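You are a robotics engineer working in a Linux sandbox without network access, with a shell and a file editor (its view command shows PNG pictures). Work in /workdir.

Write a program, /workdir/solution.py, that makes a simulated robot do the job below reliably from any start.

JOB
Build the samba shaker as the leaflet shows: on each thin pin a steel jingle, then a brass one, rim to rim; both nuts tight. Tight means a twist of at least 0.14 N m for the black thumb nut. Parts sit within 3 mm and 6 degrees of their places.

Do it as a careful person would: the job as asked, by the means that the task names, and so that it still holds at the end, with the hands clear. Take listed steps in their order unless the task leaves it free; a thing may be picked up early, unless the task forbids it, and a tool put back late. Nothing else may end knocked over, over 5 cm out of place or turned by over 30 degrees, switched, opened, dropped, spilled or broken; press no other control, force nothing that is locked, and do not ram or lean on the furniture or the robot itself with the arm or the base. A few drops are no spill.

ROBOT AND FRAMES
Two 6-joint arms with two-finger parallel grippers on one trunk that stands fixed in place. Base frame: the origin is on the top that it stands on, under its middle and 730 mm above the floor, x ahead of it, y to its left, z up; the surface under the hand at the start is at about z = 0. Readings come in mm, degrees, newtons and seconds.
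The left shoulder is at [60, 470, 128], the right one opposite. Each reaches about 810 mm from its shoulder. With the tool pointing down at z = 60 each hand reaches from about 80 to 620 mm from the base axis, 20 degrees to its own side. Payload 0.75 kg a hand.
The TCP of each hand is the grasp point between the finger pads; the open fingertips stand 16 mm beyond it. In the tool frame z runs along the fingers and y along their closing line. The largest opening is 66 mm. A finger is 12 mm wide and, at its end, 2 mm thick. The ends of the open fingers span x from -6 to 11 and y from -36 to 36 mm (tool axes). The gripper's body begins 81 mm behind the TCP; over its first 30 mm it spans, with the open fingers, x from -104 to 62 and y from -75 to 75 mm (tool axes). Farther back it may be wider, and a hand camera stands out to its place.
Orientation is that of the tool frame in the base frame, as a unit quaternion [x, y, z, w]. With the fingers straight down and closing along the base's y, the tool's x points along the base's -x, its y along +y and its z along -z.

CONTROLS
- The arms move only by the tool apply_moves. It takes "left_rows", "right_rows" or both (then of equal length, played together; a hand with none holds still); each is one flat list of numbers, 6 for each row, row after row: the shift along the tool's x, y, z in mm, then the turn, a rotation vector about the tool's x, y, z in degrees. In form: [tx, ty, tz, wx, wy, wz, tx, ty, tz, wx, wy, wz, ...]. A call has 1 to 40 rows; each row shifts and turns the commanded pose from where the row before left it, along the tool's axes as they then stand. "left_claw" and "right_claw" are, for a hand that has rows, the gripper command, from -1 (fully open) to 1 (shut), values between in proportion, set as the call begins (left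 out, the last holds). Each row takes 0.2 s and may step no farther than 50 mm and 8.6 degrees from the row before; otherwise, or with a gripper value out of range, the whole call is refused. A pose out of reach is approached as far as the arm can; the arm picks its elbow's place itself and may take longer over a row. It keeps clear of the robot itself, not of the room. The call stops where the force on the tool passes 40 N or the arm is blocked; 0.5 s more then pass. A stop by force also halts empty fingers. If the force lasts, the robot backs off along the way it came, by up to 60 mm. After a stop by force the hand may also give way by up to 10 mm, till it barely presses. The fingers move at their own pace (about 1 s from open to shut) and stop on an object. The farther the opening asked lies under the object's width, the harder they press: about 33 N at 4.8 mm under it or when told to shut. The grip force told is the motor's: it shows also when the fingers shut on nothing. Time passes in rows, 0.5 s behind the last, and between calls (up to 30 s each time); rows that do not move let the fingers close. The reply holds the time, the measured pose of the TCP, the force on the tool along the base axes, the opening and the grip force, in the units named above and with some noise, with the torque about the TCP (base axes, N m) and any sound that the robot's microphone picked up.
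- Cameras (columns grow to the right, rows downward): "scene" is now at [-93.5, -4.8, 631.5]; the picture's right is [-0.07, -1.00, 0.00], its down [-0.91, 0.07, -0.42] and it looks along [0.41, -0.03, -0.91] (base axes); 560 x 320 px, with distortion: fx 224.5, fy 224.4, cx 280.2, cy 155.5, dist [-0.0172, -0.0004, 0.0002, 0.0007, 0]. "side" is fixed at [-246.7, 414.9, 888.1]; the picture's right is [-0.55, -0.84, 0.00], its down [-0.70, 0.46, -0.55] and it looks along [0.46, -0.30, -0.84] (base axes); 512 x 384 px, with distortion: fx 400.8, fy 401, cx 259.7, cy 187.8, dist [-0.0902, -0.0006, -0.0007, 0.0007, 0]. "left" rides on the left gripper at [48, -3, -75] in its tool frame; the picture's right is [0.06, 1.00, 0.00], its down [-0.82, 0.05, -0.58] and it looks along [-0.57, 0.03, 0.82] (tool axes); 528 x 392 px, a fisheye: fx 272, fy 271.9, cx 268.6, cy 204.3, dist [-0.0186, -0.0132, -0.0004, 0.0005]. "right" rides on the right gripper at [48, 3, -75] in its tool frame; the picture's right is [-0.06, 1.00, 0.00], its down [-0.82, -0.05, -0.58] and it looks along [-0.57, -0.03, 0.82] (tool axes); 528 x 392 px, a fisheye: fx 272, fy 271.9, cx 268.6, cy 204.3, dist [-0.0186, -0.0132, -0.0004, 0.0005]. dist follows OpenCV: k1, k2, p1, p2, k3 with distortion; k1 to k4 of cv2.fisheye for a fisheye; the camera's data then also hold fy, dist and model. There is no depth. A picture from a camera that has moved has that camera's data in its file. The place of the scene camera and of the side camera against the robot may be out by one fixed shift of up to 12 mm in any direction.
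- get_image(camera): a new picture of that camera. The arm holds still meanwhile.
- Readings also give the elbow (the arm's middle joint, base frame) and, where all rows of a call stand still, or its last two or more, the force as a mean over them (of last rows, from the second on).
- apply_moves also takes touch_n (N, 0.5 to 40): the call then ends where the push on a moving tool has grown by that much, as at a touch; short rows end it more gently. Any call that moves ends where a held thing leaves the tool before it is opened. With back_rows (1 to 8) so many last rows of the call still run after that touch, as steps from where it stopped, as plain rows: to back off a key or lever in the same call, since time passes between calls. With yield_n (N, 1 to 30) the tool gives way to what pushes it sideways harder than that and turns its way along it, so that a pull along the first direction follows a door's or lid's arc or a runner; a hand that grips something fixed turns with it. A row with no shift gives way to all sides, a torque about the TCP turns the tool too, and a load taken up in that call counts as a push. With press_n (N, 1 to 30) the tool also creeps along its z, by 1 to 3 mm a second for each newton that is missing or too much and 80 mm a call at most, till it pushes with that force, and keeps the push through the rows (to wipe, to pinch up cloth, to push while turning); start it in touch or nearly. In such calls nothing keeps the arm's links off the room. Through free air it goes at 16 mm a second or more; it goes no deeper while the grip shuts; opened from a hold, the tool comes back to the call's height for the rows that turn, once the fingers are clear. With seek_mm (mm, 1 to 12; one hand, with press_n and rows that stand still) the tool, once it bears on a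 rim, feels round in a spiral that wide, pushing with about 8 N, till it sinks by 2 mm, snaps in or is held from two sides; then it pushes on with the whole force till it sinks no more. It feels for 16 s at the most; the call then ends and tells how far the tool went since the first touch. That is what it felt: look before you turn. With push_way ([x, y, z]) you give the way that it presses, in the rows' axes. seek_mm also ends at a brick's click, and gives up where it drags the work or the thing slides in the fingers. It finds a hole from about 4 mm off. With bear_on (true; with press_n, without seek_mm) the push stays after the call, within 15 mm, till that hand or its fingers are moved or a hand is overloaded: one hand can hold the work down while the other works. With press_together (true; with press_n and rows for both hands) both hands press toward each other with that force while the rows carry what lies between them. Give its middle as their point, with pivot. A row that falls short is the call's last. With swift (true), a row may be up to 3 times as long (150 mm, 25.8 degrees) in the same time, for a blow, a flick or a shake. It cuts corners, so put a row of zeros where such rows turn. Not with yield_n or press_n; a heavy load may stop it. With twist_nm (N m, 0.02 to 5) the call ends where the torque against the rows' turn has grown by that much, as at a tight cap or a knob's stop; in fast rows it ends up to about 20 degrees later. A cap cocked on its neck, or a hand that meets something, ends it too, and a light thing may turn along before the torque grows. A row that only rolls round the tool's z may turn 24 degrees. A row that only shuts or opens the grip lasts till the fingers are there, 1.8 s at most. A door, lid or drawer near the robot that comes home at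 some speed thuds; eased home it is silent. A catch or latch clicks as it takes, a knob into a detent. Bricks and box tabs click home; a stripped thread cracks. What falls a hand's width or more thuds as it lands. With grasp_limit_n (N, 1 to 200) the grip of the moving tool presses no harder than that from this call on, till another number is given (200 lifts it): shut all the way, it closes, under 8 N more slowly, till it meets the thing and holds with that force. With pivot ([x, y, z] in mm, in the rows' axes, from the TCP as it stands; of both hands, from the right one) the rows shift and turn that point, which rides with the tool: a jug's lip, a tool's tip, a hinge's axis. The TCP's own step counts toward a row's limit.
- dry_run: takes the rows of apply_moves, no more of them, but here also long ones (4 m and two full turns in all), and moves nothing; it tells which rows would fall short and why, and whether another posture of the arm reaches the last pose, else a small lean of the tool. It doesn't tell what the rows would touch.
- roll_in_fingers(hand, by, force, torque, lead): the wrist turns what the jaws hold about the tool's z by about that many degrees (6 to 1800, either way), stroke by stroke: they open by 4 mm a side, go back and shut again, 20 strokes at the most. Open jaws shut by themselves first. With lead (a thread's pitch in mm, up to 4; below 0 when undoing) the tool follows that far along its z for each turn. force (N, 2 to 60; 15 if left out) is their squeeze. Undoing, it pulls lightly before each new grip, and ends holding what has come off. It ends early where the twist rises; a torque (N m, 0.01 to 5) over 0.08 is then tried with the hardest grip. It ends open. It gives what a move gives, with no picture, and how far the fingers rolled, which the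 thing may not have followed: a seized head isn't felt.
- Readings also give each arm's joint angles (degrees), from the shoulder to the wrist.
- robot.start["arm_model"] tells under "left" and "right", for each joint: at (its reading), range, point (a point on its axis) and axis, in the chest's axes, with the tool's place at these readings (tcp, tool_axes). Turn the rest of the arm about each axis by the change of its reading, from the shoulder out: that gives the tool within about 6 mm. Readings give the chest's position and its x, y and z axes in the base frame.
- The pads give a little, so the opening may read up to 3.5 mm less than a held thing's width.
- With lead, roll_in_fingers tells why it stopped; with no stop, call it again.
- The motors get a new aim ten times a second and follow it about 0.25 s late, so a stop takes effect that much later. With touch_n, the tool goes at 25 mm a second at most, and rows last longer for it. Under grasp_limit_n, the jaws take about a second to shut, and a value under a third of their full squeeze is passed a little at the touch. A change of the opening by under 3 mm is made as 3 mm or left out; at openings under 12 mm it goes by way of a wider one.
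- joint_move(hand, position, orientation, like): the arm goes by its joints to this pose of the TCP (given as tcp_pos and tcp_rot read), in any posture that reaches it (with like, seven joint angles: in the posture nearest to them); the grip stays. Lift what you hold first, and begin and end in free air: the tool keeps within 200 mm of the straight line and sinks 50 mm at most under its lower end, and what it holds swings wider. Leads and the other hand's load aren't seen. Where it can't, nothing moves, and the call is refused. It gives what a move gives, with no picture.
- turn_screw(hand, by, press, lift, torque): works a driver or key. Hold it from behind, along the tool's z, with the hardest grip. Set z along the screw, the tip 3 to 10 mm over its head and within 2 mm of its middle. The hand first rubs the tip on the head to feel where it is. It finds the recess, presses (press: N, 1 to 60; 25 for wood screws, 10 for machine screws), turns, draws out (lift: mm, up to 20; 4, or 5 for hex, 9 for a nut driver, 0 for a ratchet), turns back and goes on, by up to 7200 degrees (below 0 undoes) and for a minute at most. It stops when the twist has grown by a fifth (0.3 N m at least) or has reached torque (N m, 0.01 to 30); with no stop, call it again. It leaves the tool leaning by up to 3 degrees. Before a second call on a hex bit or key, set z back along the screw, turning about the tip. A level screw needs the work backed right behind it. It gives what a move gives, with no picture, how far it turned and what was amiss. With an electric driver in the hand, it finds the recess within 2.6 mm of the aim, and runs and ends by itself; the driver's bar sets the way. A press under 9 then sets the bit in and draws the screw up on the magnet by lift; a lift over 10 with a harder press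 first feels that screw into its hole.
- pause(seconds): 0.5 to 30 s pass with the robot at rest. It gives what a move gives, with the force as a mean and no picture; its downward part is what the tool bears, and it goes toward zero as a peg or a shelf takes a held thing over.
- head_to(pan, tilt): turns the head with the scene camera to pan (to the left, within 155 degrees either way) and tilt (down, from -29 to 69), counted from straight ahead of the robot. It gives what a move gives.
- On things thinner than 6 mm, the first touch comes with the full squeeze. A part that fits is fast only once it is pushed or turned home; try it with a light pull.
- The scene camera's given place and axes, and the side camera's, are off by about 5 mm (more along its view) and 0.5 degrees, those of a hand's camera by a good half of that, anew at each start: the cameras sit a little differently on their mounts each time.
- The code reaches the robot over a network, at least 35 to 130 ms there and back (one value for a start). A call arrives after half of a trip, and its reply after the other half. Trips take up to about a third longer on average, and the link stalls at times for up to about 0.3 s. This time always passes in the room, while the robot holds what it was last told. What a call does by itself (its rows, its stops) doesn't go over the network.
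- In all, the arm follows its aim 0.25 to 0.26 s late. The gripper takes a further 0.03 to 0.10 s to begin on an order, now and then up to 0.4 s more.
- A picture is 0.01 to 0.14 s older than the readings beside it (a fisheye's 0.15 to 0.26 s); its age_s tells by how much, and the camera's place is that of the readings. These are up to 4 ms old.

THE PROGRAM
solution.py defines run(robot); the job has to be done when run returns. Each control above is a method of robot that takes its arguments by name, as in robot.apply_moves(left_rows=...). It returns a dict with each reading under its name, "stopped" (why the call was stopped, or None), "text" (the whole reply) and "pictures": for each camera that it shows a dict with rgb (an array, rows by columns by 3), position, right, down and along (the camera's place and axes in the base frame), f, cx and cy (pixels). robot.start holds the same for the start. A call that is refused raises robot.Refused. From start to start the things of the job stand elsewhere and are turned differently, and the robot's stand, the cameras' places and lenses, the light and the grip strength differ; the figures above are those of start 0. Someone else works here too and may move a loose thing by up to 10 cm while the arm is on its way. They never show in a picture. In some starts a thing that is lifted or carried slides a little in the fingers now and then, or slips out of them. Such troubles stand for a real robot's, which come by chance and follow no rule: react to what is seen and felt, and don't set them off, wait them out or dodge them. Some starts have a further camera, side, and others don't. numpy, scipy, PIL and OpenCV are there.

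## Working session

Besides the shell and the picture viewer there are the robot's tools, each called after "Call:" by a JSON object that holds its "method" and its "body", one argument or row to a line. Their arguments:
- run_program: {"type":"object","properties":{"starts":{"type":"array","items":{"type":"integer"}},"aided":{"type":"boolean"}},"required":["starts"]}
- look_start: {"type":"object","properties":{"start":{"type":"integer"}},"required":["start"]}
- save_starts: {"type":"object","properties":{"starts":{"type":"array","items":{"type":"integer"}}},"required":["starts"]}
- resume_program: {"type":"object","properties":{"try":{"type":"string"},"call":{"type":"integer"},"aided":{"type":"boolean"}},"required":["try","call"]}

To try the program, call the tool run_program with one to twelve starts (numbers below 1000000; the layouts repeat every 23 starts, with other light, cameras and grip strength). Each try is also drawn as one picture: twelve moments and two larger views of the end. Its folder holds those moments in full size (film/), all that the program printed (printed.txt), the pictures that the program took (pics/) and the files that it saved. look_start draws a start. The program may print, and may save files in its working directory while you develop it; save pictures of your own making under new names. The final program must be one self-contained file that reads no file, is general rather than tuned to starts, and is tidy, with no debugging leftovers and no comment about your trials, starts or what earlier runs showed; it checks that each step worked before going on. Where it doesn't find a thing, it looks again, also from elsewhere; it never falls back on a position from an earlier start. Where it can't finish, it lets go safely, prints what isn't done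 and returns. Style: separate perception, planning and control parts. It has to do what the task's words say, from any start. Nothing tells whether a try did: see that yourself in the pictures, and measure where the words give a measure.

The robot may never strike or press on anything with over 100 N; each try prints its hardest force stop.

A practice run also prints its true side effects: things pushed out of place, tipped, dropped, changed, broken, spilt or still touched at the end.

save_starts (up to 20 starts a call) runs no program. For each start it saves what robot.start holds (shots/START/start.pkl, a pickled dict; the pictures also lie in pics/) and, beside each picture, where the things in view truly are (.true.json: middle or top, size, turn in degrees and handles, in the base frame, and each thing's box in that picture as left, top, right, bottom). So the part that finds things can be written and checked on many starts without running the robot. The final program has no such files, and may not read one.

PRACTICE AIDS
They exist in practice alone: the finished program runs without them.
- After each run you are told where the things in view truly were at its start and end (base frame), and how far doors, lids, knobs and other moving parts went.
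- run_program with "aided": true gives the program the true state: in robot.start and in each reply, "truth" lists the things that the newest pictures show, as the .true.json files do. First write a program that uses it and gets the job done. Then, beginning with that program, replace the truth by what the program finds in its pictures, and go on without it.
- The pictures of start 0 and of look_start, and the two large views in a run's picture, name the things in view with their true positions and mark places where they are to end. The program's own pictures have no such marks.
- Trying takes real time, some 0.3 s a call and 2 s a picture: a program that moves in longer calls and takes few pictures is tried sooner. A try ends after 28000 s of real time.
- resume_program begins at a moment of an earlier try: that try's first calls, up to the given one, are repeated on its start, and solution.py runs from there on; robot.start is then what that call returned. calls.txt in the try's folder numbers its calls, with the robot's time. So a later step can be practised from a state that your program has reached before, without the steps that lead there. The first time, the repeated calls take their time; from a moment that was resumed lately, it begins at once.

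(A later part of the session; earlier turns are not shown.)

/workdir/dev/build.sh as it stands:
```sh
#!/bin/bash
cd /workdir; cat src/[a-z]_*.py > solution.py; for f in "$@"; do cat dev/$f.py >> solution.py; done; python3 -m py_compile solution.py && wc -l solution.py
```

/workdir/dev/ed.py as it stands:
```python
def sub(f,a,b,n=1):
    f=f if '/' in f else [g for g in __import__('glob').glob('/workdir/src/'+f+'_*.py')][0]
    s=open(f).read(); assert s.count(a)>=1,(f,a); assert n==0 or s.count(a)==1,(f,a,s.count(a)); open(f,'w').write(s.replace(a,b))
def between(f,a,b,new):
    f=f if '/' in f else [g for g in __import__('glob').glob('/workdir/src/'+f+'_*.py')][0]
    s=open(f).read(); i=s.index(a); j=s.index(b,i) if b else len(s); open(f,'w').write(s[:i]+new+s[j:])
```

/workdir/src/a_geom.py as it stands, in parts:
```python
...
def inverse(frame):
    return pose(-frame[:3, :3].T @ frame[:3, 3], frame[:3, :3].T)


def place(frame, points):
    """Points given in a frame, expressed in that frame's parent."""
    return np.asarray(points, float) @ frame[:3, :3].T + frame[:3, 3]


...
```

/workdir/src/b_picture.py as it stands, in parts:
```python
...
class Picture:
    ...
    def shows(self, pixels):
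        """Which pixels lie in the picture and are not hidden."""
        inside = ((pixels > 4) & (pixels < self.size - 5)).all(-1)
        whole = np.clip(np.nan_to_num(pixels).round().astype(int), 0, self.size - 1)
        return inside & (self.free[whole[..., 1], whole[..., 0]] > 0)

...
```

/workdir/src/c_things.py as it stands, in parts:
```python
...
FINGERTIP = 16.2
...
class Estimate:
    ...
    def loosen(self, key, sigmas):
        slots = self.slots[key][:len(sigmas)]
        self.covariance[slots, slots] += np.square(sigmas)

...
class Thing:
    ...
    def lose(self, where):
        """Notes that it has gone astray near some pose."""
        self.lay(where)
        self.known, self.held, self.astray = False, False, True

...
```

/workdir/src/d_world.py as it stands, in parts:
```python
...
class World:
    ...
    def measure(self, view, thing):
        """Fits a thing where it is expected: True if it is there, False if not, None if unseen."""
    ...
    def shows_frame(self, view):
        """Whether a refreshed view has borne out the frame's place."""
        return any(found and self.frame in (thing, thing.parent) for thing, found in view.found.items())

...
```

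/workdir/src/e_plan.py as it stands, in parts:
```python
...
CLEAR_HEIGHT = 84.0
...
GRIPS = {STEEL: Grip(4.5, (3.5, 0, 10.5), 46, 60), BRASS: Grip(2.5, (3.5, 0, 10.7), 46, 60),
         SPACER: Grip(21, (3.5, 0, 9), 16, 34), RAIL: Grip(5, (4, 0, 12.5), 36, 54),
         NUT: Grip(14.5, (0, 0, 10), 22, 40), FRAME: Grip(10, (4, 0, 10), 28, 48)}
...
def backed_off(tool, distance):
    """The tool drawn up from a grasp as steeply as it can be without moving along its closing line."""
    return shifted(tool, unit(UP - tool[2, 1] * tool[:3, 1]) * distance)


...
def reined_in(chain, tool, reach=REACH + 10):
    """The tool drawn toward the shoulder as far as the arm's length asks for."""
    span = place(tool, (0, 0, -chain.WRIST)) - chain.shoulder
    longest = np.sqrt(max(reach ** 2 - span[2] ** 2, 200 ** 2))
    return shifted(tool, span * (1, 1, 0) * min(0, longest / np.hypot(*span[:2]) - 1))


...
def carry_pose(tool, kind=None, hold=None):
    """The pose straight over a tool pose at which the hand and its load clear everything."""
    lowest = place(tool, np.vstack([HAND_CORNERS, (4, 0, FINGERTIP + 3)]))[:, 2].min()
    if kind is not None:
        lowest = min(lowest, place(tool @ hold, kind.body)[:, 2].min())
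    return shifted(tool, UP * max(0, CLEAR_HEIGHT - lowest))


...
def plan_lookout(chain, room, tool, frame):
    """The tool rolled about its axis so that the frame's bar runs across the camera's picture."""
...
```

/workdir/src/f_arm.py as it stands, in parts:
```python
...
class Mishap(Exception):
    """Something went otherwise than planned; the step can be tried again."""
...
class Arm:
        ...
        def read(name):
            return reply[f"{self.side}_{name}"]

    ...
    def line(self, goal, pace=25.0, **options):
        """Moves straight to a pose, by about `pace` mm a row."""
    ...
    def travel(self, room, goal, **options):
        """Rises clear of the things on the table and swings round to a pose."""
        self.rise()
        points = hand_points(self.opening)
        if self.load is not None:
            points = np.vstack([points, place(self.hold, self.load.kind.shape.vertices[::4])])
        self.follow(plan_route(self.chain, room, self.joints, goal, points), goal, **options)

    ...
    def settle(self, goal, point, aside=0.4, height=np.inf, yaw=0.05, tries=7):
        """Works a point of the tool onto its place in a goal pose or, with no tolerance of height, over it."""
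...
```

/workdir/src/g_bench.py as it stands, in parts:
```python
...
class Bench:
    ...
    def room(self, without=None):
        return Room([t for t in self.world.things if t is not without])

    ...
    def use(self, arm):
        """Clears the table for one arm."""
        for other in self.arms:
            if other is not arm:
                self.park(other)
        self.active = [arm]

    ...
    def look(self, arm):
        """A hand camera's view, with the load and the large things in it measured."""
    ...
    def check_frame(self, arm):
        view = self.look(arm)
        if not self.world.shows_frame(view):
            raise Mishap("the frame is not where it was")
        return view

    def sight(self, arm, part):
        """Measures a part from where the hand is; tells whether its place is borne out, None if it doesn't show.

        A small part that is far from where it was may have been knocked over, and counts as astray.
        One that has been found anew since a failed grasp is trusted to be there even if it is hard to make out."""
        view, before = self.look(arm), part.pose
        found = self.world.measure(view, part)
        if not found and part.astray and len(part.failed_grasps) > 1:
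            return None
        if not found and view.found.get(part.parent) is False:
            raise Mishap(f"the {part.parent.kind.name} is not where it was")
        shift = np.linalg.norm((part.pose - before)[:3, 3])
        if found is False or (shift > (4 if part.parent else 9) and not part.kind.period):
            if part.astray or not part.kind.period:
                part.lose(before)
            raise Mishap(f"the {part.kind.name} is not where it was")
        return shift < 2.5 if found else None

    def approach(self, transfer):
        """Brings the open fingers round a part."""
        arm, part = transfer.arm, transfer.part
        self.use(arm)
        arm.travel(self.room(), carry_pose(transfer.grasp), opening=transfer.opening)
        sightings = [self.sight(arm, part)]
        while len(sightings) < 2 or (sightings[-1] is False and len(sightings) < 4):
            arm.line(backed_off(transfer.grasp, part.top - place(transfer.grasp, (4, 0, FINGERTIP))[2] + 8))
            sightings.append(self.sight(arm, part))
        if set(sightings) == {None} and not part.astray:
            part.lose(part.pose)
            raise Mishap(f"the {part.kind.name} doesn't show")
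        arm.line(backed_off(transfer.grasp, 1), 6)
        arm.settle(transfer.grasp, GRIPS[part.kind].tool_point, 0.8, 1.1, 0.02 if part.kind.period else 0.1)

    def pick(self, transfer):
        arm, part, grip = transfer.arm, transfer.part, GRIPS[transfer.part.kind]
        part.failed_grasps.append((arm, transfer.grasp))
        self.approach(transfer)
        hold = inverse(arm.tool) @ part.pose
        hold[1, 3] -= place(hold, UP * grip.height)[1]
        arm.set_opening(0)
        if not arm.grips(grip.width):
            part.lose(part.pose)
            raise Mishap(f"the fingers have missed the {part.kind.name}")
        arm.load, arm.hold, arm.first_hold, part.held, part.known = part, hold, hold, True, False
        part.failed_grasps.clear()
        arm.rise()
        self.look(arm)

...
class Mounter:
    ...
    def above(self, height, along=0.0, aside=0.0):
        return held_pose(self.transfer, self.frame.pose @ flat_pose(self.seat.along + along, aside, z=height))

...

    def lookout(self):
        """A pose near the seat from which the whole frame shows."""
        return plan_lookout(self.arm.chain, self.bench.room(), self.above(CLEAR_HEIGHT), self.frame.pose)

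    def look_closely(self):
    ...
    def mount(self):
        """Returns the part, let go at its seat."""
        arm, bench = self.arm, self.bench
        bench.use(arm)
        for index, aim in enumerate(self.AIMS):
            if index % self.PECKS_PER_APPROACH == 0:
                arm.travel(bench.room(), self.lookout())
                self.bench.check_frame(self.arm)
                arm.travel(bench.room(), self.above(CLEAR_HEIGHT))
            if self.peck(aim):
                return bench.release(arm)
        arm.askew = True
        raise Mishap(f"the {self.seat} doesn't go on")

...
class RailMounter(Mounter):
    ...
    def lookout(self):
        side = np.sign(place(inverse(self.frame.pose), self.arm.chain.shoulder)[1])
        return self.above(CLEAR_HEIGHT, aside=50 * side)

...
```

View /workdir/view/m1.png

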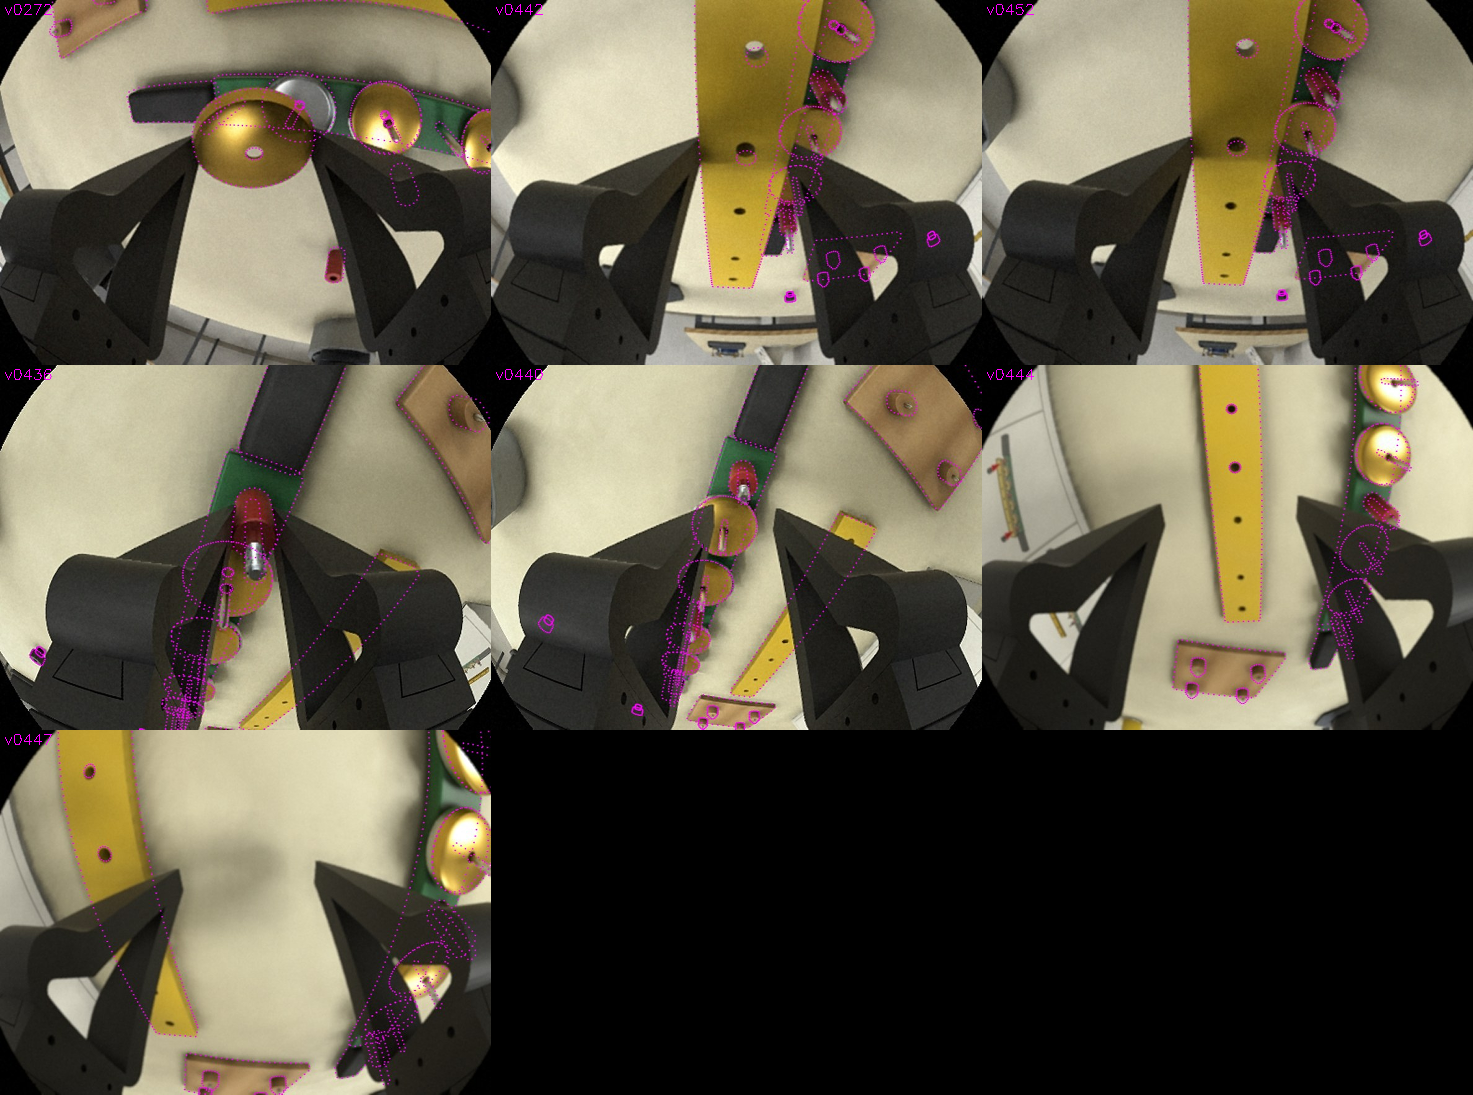

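```bash
cd /workdir; python3 - <<'EOF'
exec(open('dev/ed.py').read())
between('g','    def sight(','    def pick(','''    def sight(self, arm, part):
        """Measures a part from where the hand is and tells whether it shows.

        A small part that is far from where it was may have been knocked over, and counts as astray.
        One that has been found anew since a failed grasp is trusted to be there even if it is hard to make out."""
        expected, view = place(part.pose, part.kind.body), self.look(arm)
        before, found = part.pose, self.world.measure(view, part)
        if not found and part.astray and len(part.failed_grasps) > 1:
            return False
        if not found and view.found.get(part.parent) is False:
            raise Mishap(f"the {part.parent.kind.name} is not where it was")
        shift = np.linalg.norm((part.pose - before)[:3, 3])
        if found is False or (shift > (4 if part.parent else 9) and not part.kind.period):
            if part.astray or not part.kind.period:
                part.lose(before)
            raise Mishap(f"the {part.kind.name} is not where it was")
        if np.linalg.norm(place(part.pose, part.kind.body) - expected, axis=1).mean() > 15:
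            raise Mishap(f"the {part.kind.name} has been moved")
        return bool(found)

    def approach(self, transfer):
        """Brings the open fingers round a part, once it has been measured from close above."""
        arm, part = transfer.arm, transfer.part
        self.use(arm)
        arm.travel(self.room(), carry_pose(transfer.grasp), opening=transfer.opening)
        seen = self.sight(arm, part)
        for _ in range(3):
            aimed = transfer.grasp
            arm.line(backed_off(aimed, part.top - place(aimed, (4, 0, FINGERTIP))[2] + 8))
            seen |= self.sight(arm, part)
            if np.linalg.norm((transfer.grasp - aimed)[:3, 3]) < 3:
                break
        if not seen and not part.astray:
            part.lose(part.pose)
            raise Mishap(f"the {part.kind.name} doesn't show")
        arm.line(backed_off(transfer.grasp, 1), 6)
        arm.settle(transfer.grasp, GRIPS[part.kind].tool_point, 0.8, 1.1, 0.02 if part.kind.period else 0.1)

''')
sub('g','''    def lookout(self):
        """A pose near the seat from which the whole frame shows."""
        return plan_lookout(self.arm.chain, self.bench.room(), self.above(CLEAR_HEIGHT), self.frame.pose)
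''','''    def lookout(self, farther):
        """A pose near the seat from which the whole frame shows."""
        return plan_lookout(self.arm.chain, self.bench.room(), self.above(CLEAR_HEIGHT + farther), self.frame.pose)

    def find_frame(self):
        """Measures the whole frame, from farther off if it doesn't show well."""
        for farther in (0, 25, 50):
            self.arm.travel(self.bench.room(), reined_in(self.arm.chain, self.lookout(farther)))
            if self.world.shows_frame(self.bench.look(self.arm)):
                return
            self.world.estimate.loosen(self.frame, (2, 2, 0.01))
        raise Mishap("the frame is not where it was")
''')
sub('g','''                arm.travel(bench.room(), self.lookout())
                self.bench.check_frame(self.arm)
''','''                self.find_frame()
''')
sub('g','''    def lookout(self):
        side = np.sign(place(inverse(self.frame.pose), self.arm.chain.shoulder)[1])
        return self.above(CLEAR_HEIGHT, aside=50 * side)''','''    def lookout(self, farther):
        side = np.sign(place(inverse(self.frame.pose), self.arm.chain.shoulder)[1])
        return self.above(CLEAR_HEIGHT + farther, aside=(55 + farther) * side)''')
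EOF
sed -n '/^class Kind/,/^class Chain/p' src/c_things.py
```

```text
class Kind:
    """A sort of thing: its size, the shapes that it is known by, and others that only take room.

    It looks the same after a turn by `period`, a pin enters it at the height `mouth`,
    and on level ground it leans by one of the angles in `rests`."""

    def __init__(self, name, size, shapes, extras=(), period=0.0, mouth=0.0, rests=(0,)):
        self.name, self.shape, self.shapes, self.extras = name, shapes[0], shapes, list(extras)
        self.length, self.width, self.height = size
        self.period, self.mouth, self.rests = period, mouth, rests
        self.body = np.vstack([shape.vertices for shape in shapes + self.extras] + [lathe((self.width / 4, 0))])

    def attitudes(self, leans, yaw):
        """Attitudes all round with the given leans in degrees; a long thing's is always flat."""
        if self.period:
            return [turn(UP * yaw)]
        counts = [1 + round(7 * np.sin(np.radians(lean))) for lean in leans]
        return [leaning(bearing, np.radians(lean)) for lean, count in zip(leans, counts)
                for bearing in np.arange(count) * 2 * np.pi / count]


def pin_shape(x, radius, top):
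    return Shape(lathe((radius, BAR_TOP), (radius, top)) + (x, 0, 0), "grey")


FRAME = Kind("frame", (310, 36, BAR_TOP),
             [Shape(box(154.8, 18, BAR_TOP, 2), "green")]
             + [Shape(box(40, 14, 19.8, 3.3) + (x, 0, 0), "black") for x in (-HANDLE_MIDDLE, HANDLE_MIDDLE)],
             [pin_shape(x, 2, PIN_TOP) for x in THIN_PINS] + [pin_shape(0, 3, PIN_TOP)]
             + [pin_shape(x, 3, STUD_TOP) for x in STUDS], period=np.pi)
RAIL = Kind("rail", (310, 36, 10),
            [Shape(box(154.9, 17.8, 10, 0.3), "yellow",
                   [(x, 0, 10, 3.7) for x in (0,) + STUDS] + [(x, 0, 10, 3.1) for x in THIN_PINS])], period=np.pi)
BOARD = Kind("peg board", (136, 136, 10), [Shape(box(68, 68, 10, 1.5), "wood")],
             [Shape(lathe((9, 10), (9, 24.5), (3, 32)) + (x, y, 0), "wood") for x, y in PEGS], period=np.pi / 2)
STEEL = Kind("steel jingle", (46, 46, 7),
             [Dish(lathe((23, 6.9), (23, 7)), lathe((22.2, 2), (22.2, 2.1)), "grey", [(0, 0, 0.5, 3)])], rests=(0, 180))
BRASS = Kind("brass jingle", (46, 46, 7), [Shape(lathe((23, 0), (22, 4), (19, 7)), "yellow", [(0, 0, 6.5, 3)])],
             mouth=6.0, rests=(0, 180))
SPACER = Kind("spacer", (16, 16, 30), [Shape(lathe((8, 0), (8, 30)), "red")], rests=(0, 90))
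NUT = Kind("thumb nut", (22, 22, 19),
           [Knob(lathe((10.5, 8.5), (10.9, 19)), "charcoal"), Shape(lathe((6.3, 0), (6.3, 8.5)), "charcoal")],
           rests=(0, 54, 90, 180))
LEAFLET = Kind("leaflet", (420, 193, 265),
               [Shape([(x, y, z) for x in (-210, 210) for y, z in ((0, 0), (135, 265), (193, 0))], "grey")],
               period=2 * np.pi)
PEG_LEVELS = {STEEL: 24.0, BRASS: 19.0}
ROBOT_FEET = [Shape(lathe((48, 0), (53, 58)), "black")] + [
    Shape(lathe((112, 0), (112, 15)) + (60, y, 0), "black") for y in (-470, 470)]


def finger_shapes(opening, whole):
    """The two fingers in the tool frame: their tips, or the room that they take as a whole."""
    corners = [(-1.07, -0.22, FINGERTIP), (8.93, -0.22, FINGERTIP), (8.93, 1.56, FINGERTIP),
               (-8.81, 1.86, -6), (13.2, 1.86, -6), (13.2, 11.7, -6)]
    if whole:
        corners += [(-28, 7, -62), (24, 7, -62), (24, 45, -50), (-28, 60, -62)]
    corners = np.array(corners) + (0, opening / 2, 0)
    return [Shape(corners * (1, side, 1), "black") for side in (-1, 1)]


class Estimate:
    """Named groups of unknowns with their joint uncertainty (an extended Kalman filter)."""

    def __init__(self):
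        self.values, self.covariance = np.zeros(0), np.zeros((0, 0))
        self.slots, self.first_sigmas = {}, {}

    def __getitem__(self, key):
        return self.values[self.slots[key]]

    def reset(self, key, values, sigmas):
        if key not in self.slots:
            self.slots[key] = np.arange(len(sigmas)) + len(self.values)
            self.values = np.pad(self.values, (0, len(sigmas)))
            self.covariance = np.pad(self.covariance, (0, len(sigmas)))
        slots = self.slots[key]
        self.values[slots] = values
        self.covariance[slots] = self.covariance[:, slots] = 0
        self.first_sigmas[key] = sigmas
        self.loosen(key, sigmas)

    def doubt_all(self):
        """Keeps the values as a first guess but forgets how sure they were."""
        for key, sigmas in self.first_sigmas.items():
            self.reset(key, self[key], sigmas)

    def loosen(self, key, sigmas):
        slots = self.slots[key][:len(sigmas)]
        self.covariance[slots, slots] += np.square(sigmas)

    def fade(self, key, kept, sigmas):
        """Forgets part of what is known about unknowns that wander round zero."""
        slots = self.slots[key]
        self.values[slots] *= kept
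        self.covariance[slots] *= kept
        self.covariance[:, slots] *= kept
        self.loosen(key, np.sqrt(1 - kept ** 2) * np.asarray(sigmas))

    def _slopes(self, predict, keys):
        base, slopes = predict(), np.zeros((6, len(self.values)))
        slots = np.concatenate([self.slots[key] for key in keys])
        for slot in slots[self.covariance[slots, slots] > 0]:
            self.values[slot] += 1e-5
            slopes[:, slot] = step_between(base, predict()) / 1e-5
            self.values[slot] -= 1e-5
        return slopes

    def spread(self, predict, keys):
        """Covariance of a pose that is predicted from the unknowns."""
        slopes = self._slopes(predict, keys)
        return slopes @ self.covariance @ slopes.T

    def fuse(self, predict, keys, seen, information, gradient, floor):
        """Takes in that a predicted pose was measured; floor is the least error of that measure."""
        damping = np.eye(6) - information @ np.linalg.inv(information + np.linalg.inv(floor))
        information, gradient = damping @ information, damping @ gradient
        before = self.values.copy()
        for _ in range(2):
            slopes = self._slopes(predict, keys)
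            miss = step_between(seen, predict()) + slopes @ (before - self.values)
            cross = self.covariance @ slopes.T
            gain = cross @ np.linalg.inv(np.eye(6) + information @ slopes @ cross)
            self.values = before + gain @ (gradient - information @ miss)
        self.covariance = self.covariance - gain @ information @ cross.T
        self.covariance = (self.covariance + self.covariance.T) / 2


class Thing:
    """A thing on the table or on another thing. One that has gone astray may lie anyhow."""

    def __init__(self, estimate, kind):
        self.estimate, self.kind = estimate, kind
        self.parent, self.level, self.attitude = None, 0.0, np.eye(3)
        self.known = self.held = self.astray = False
        self.failed_grasps = []

    def put(self, x, y, yaw=0.0, level=0.0, parent=None, sigma=30.0):
        """Notes that it stands upright at a place."""
        self.parent, self.level, self.attitude, self.known = parent, level, np.eye(3), True
        self.estimate.reset(self, (x, y, yaw, 0, 0, 0), (sigma, sigma, sigma / 160 * bool(self.kind.period), 0, 0, 0))

    def lay(self, where, on_table=False):
        """Notes that it lies in some pose; on the bare table its height and lean are beyond doubt."""
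        self.parent, self.level, self.attitude, self.known = None, where[2, 3], where[:3, :3], True
        self.estimate.reset(self, (*where[:2, 3], 0, 0, 0, 0), (2, 2, 0.03, *np.array([1.5, 0.03, 0.03]) * (not on_table)))

    def lose(self, where):
        """Notes that it has gone astray near some pose."""
        self.lay(where)
        self.known, self.held, self.astray = False, False, True

    @property
    def keys(self):
        return [self] + (self.parent.keys if self.parent else [])

    @property
    def pose(self):
        x, y, yaw, rise, *lean = self.estimate[self]
        own = pose((x, y, self.level + rise), turn(UP * yaw) @ self.attitude @ turn((*lean, 0)))
        return self.parent.pose @ own if self.parent else own

    @property
    def floor(self):
        """How low fingers may go beside it: to what it lies on, or to the table if it sits on a peg."""
        return 0.0 if self.parent else max(0.0, place(self.pose, self.kind.body)[:, 2].min() - 0.5)

    @property
    def top(self):
        return place(self.pose, self.kind.shape.vertices)[:, 2].max()


class Chain:
```

```bash
cd /workdir; dev/build.sh hooks; python3 -m pyflakes solution.py 2>/dev/null | head; awk 'length>125{print FILENAME": "FNR": "length}' src/*.py
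```

```text
2378 solution.py
```

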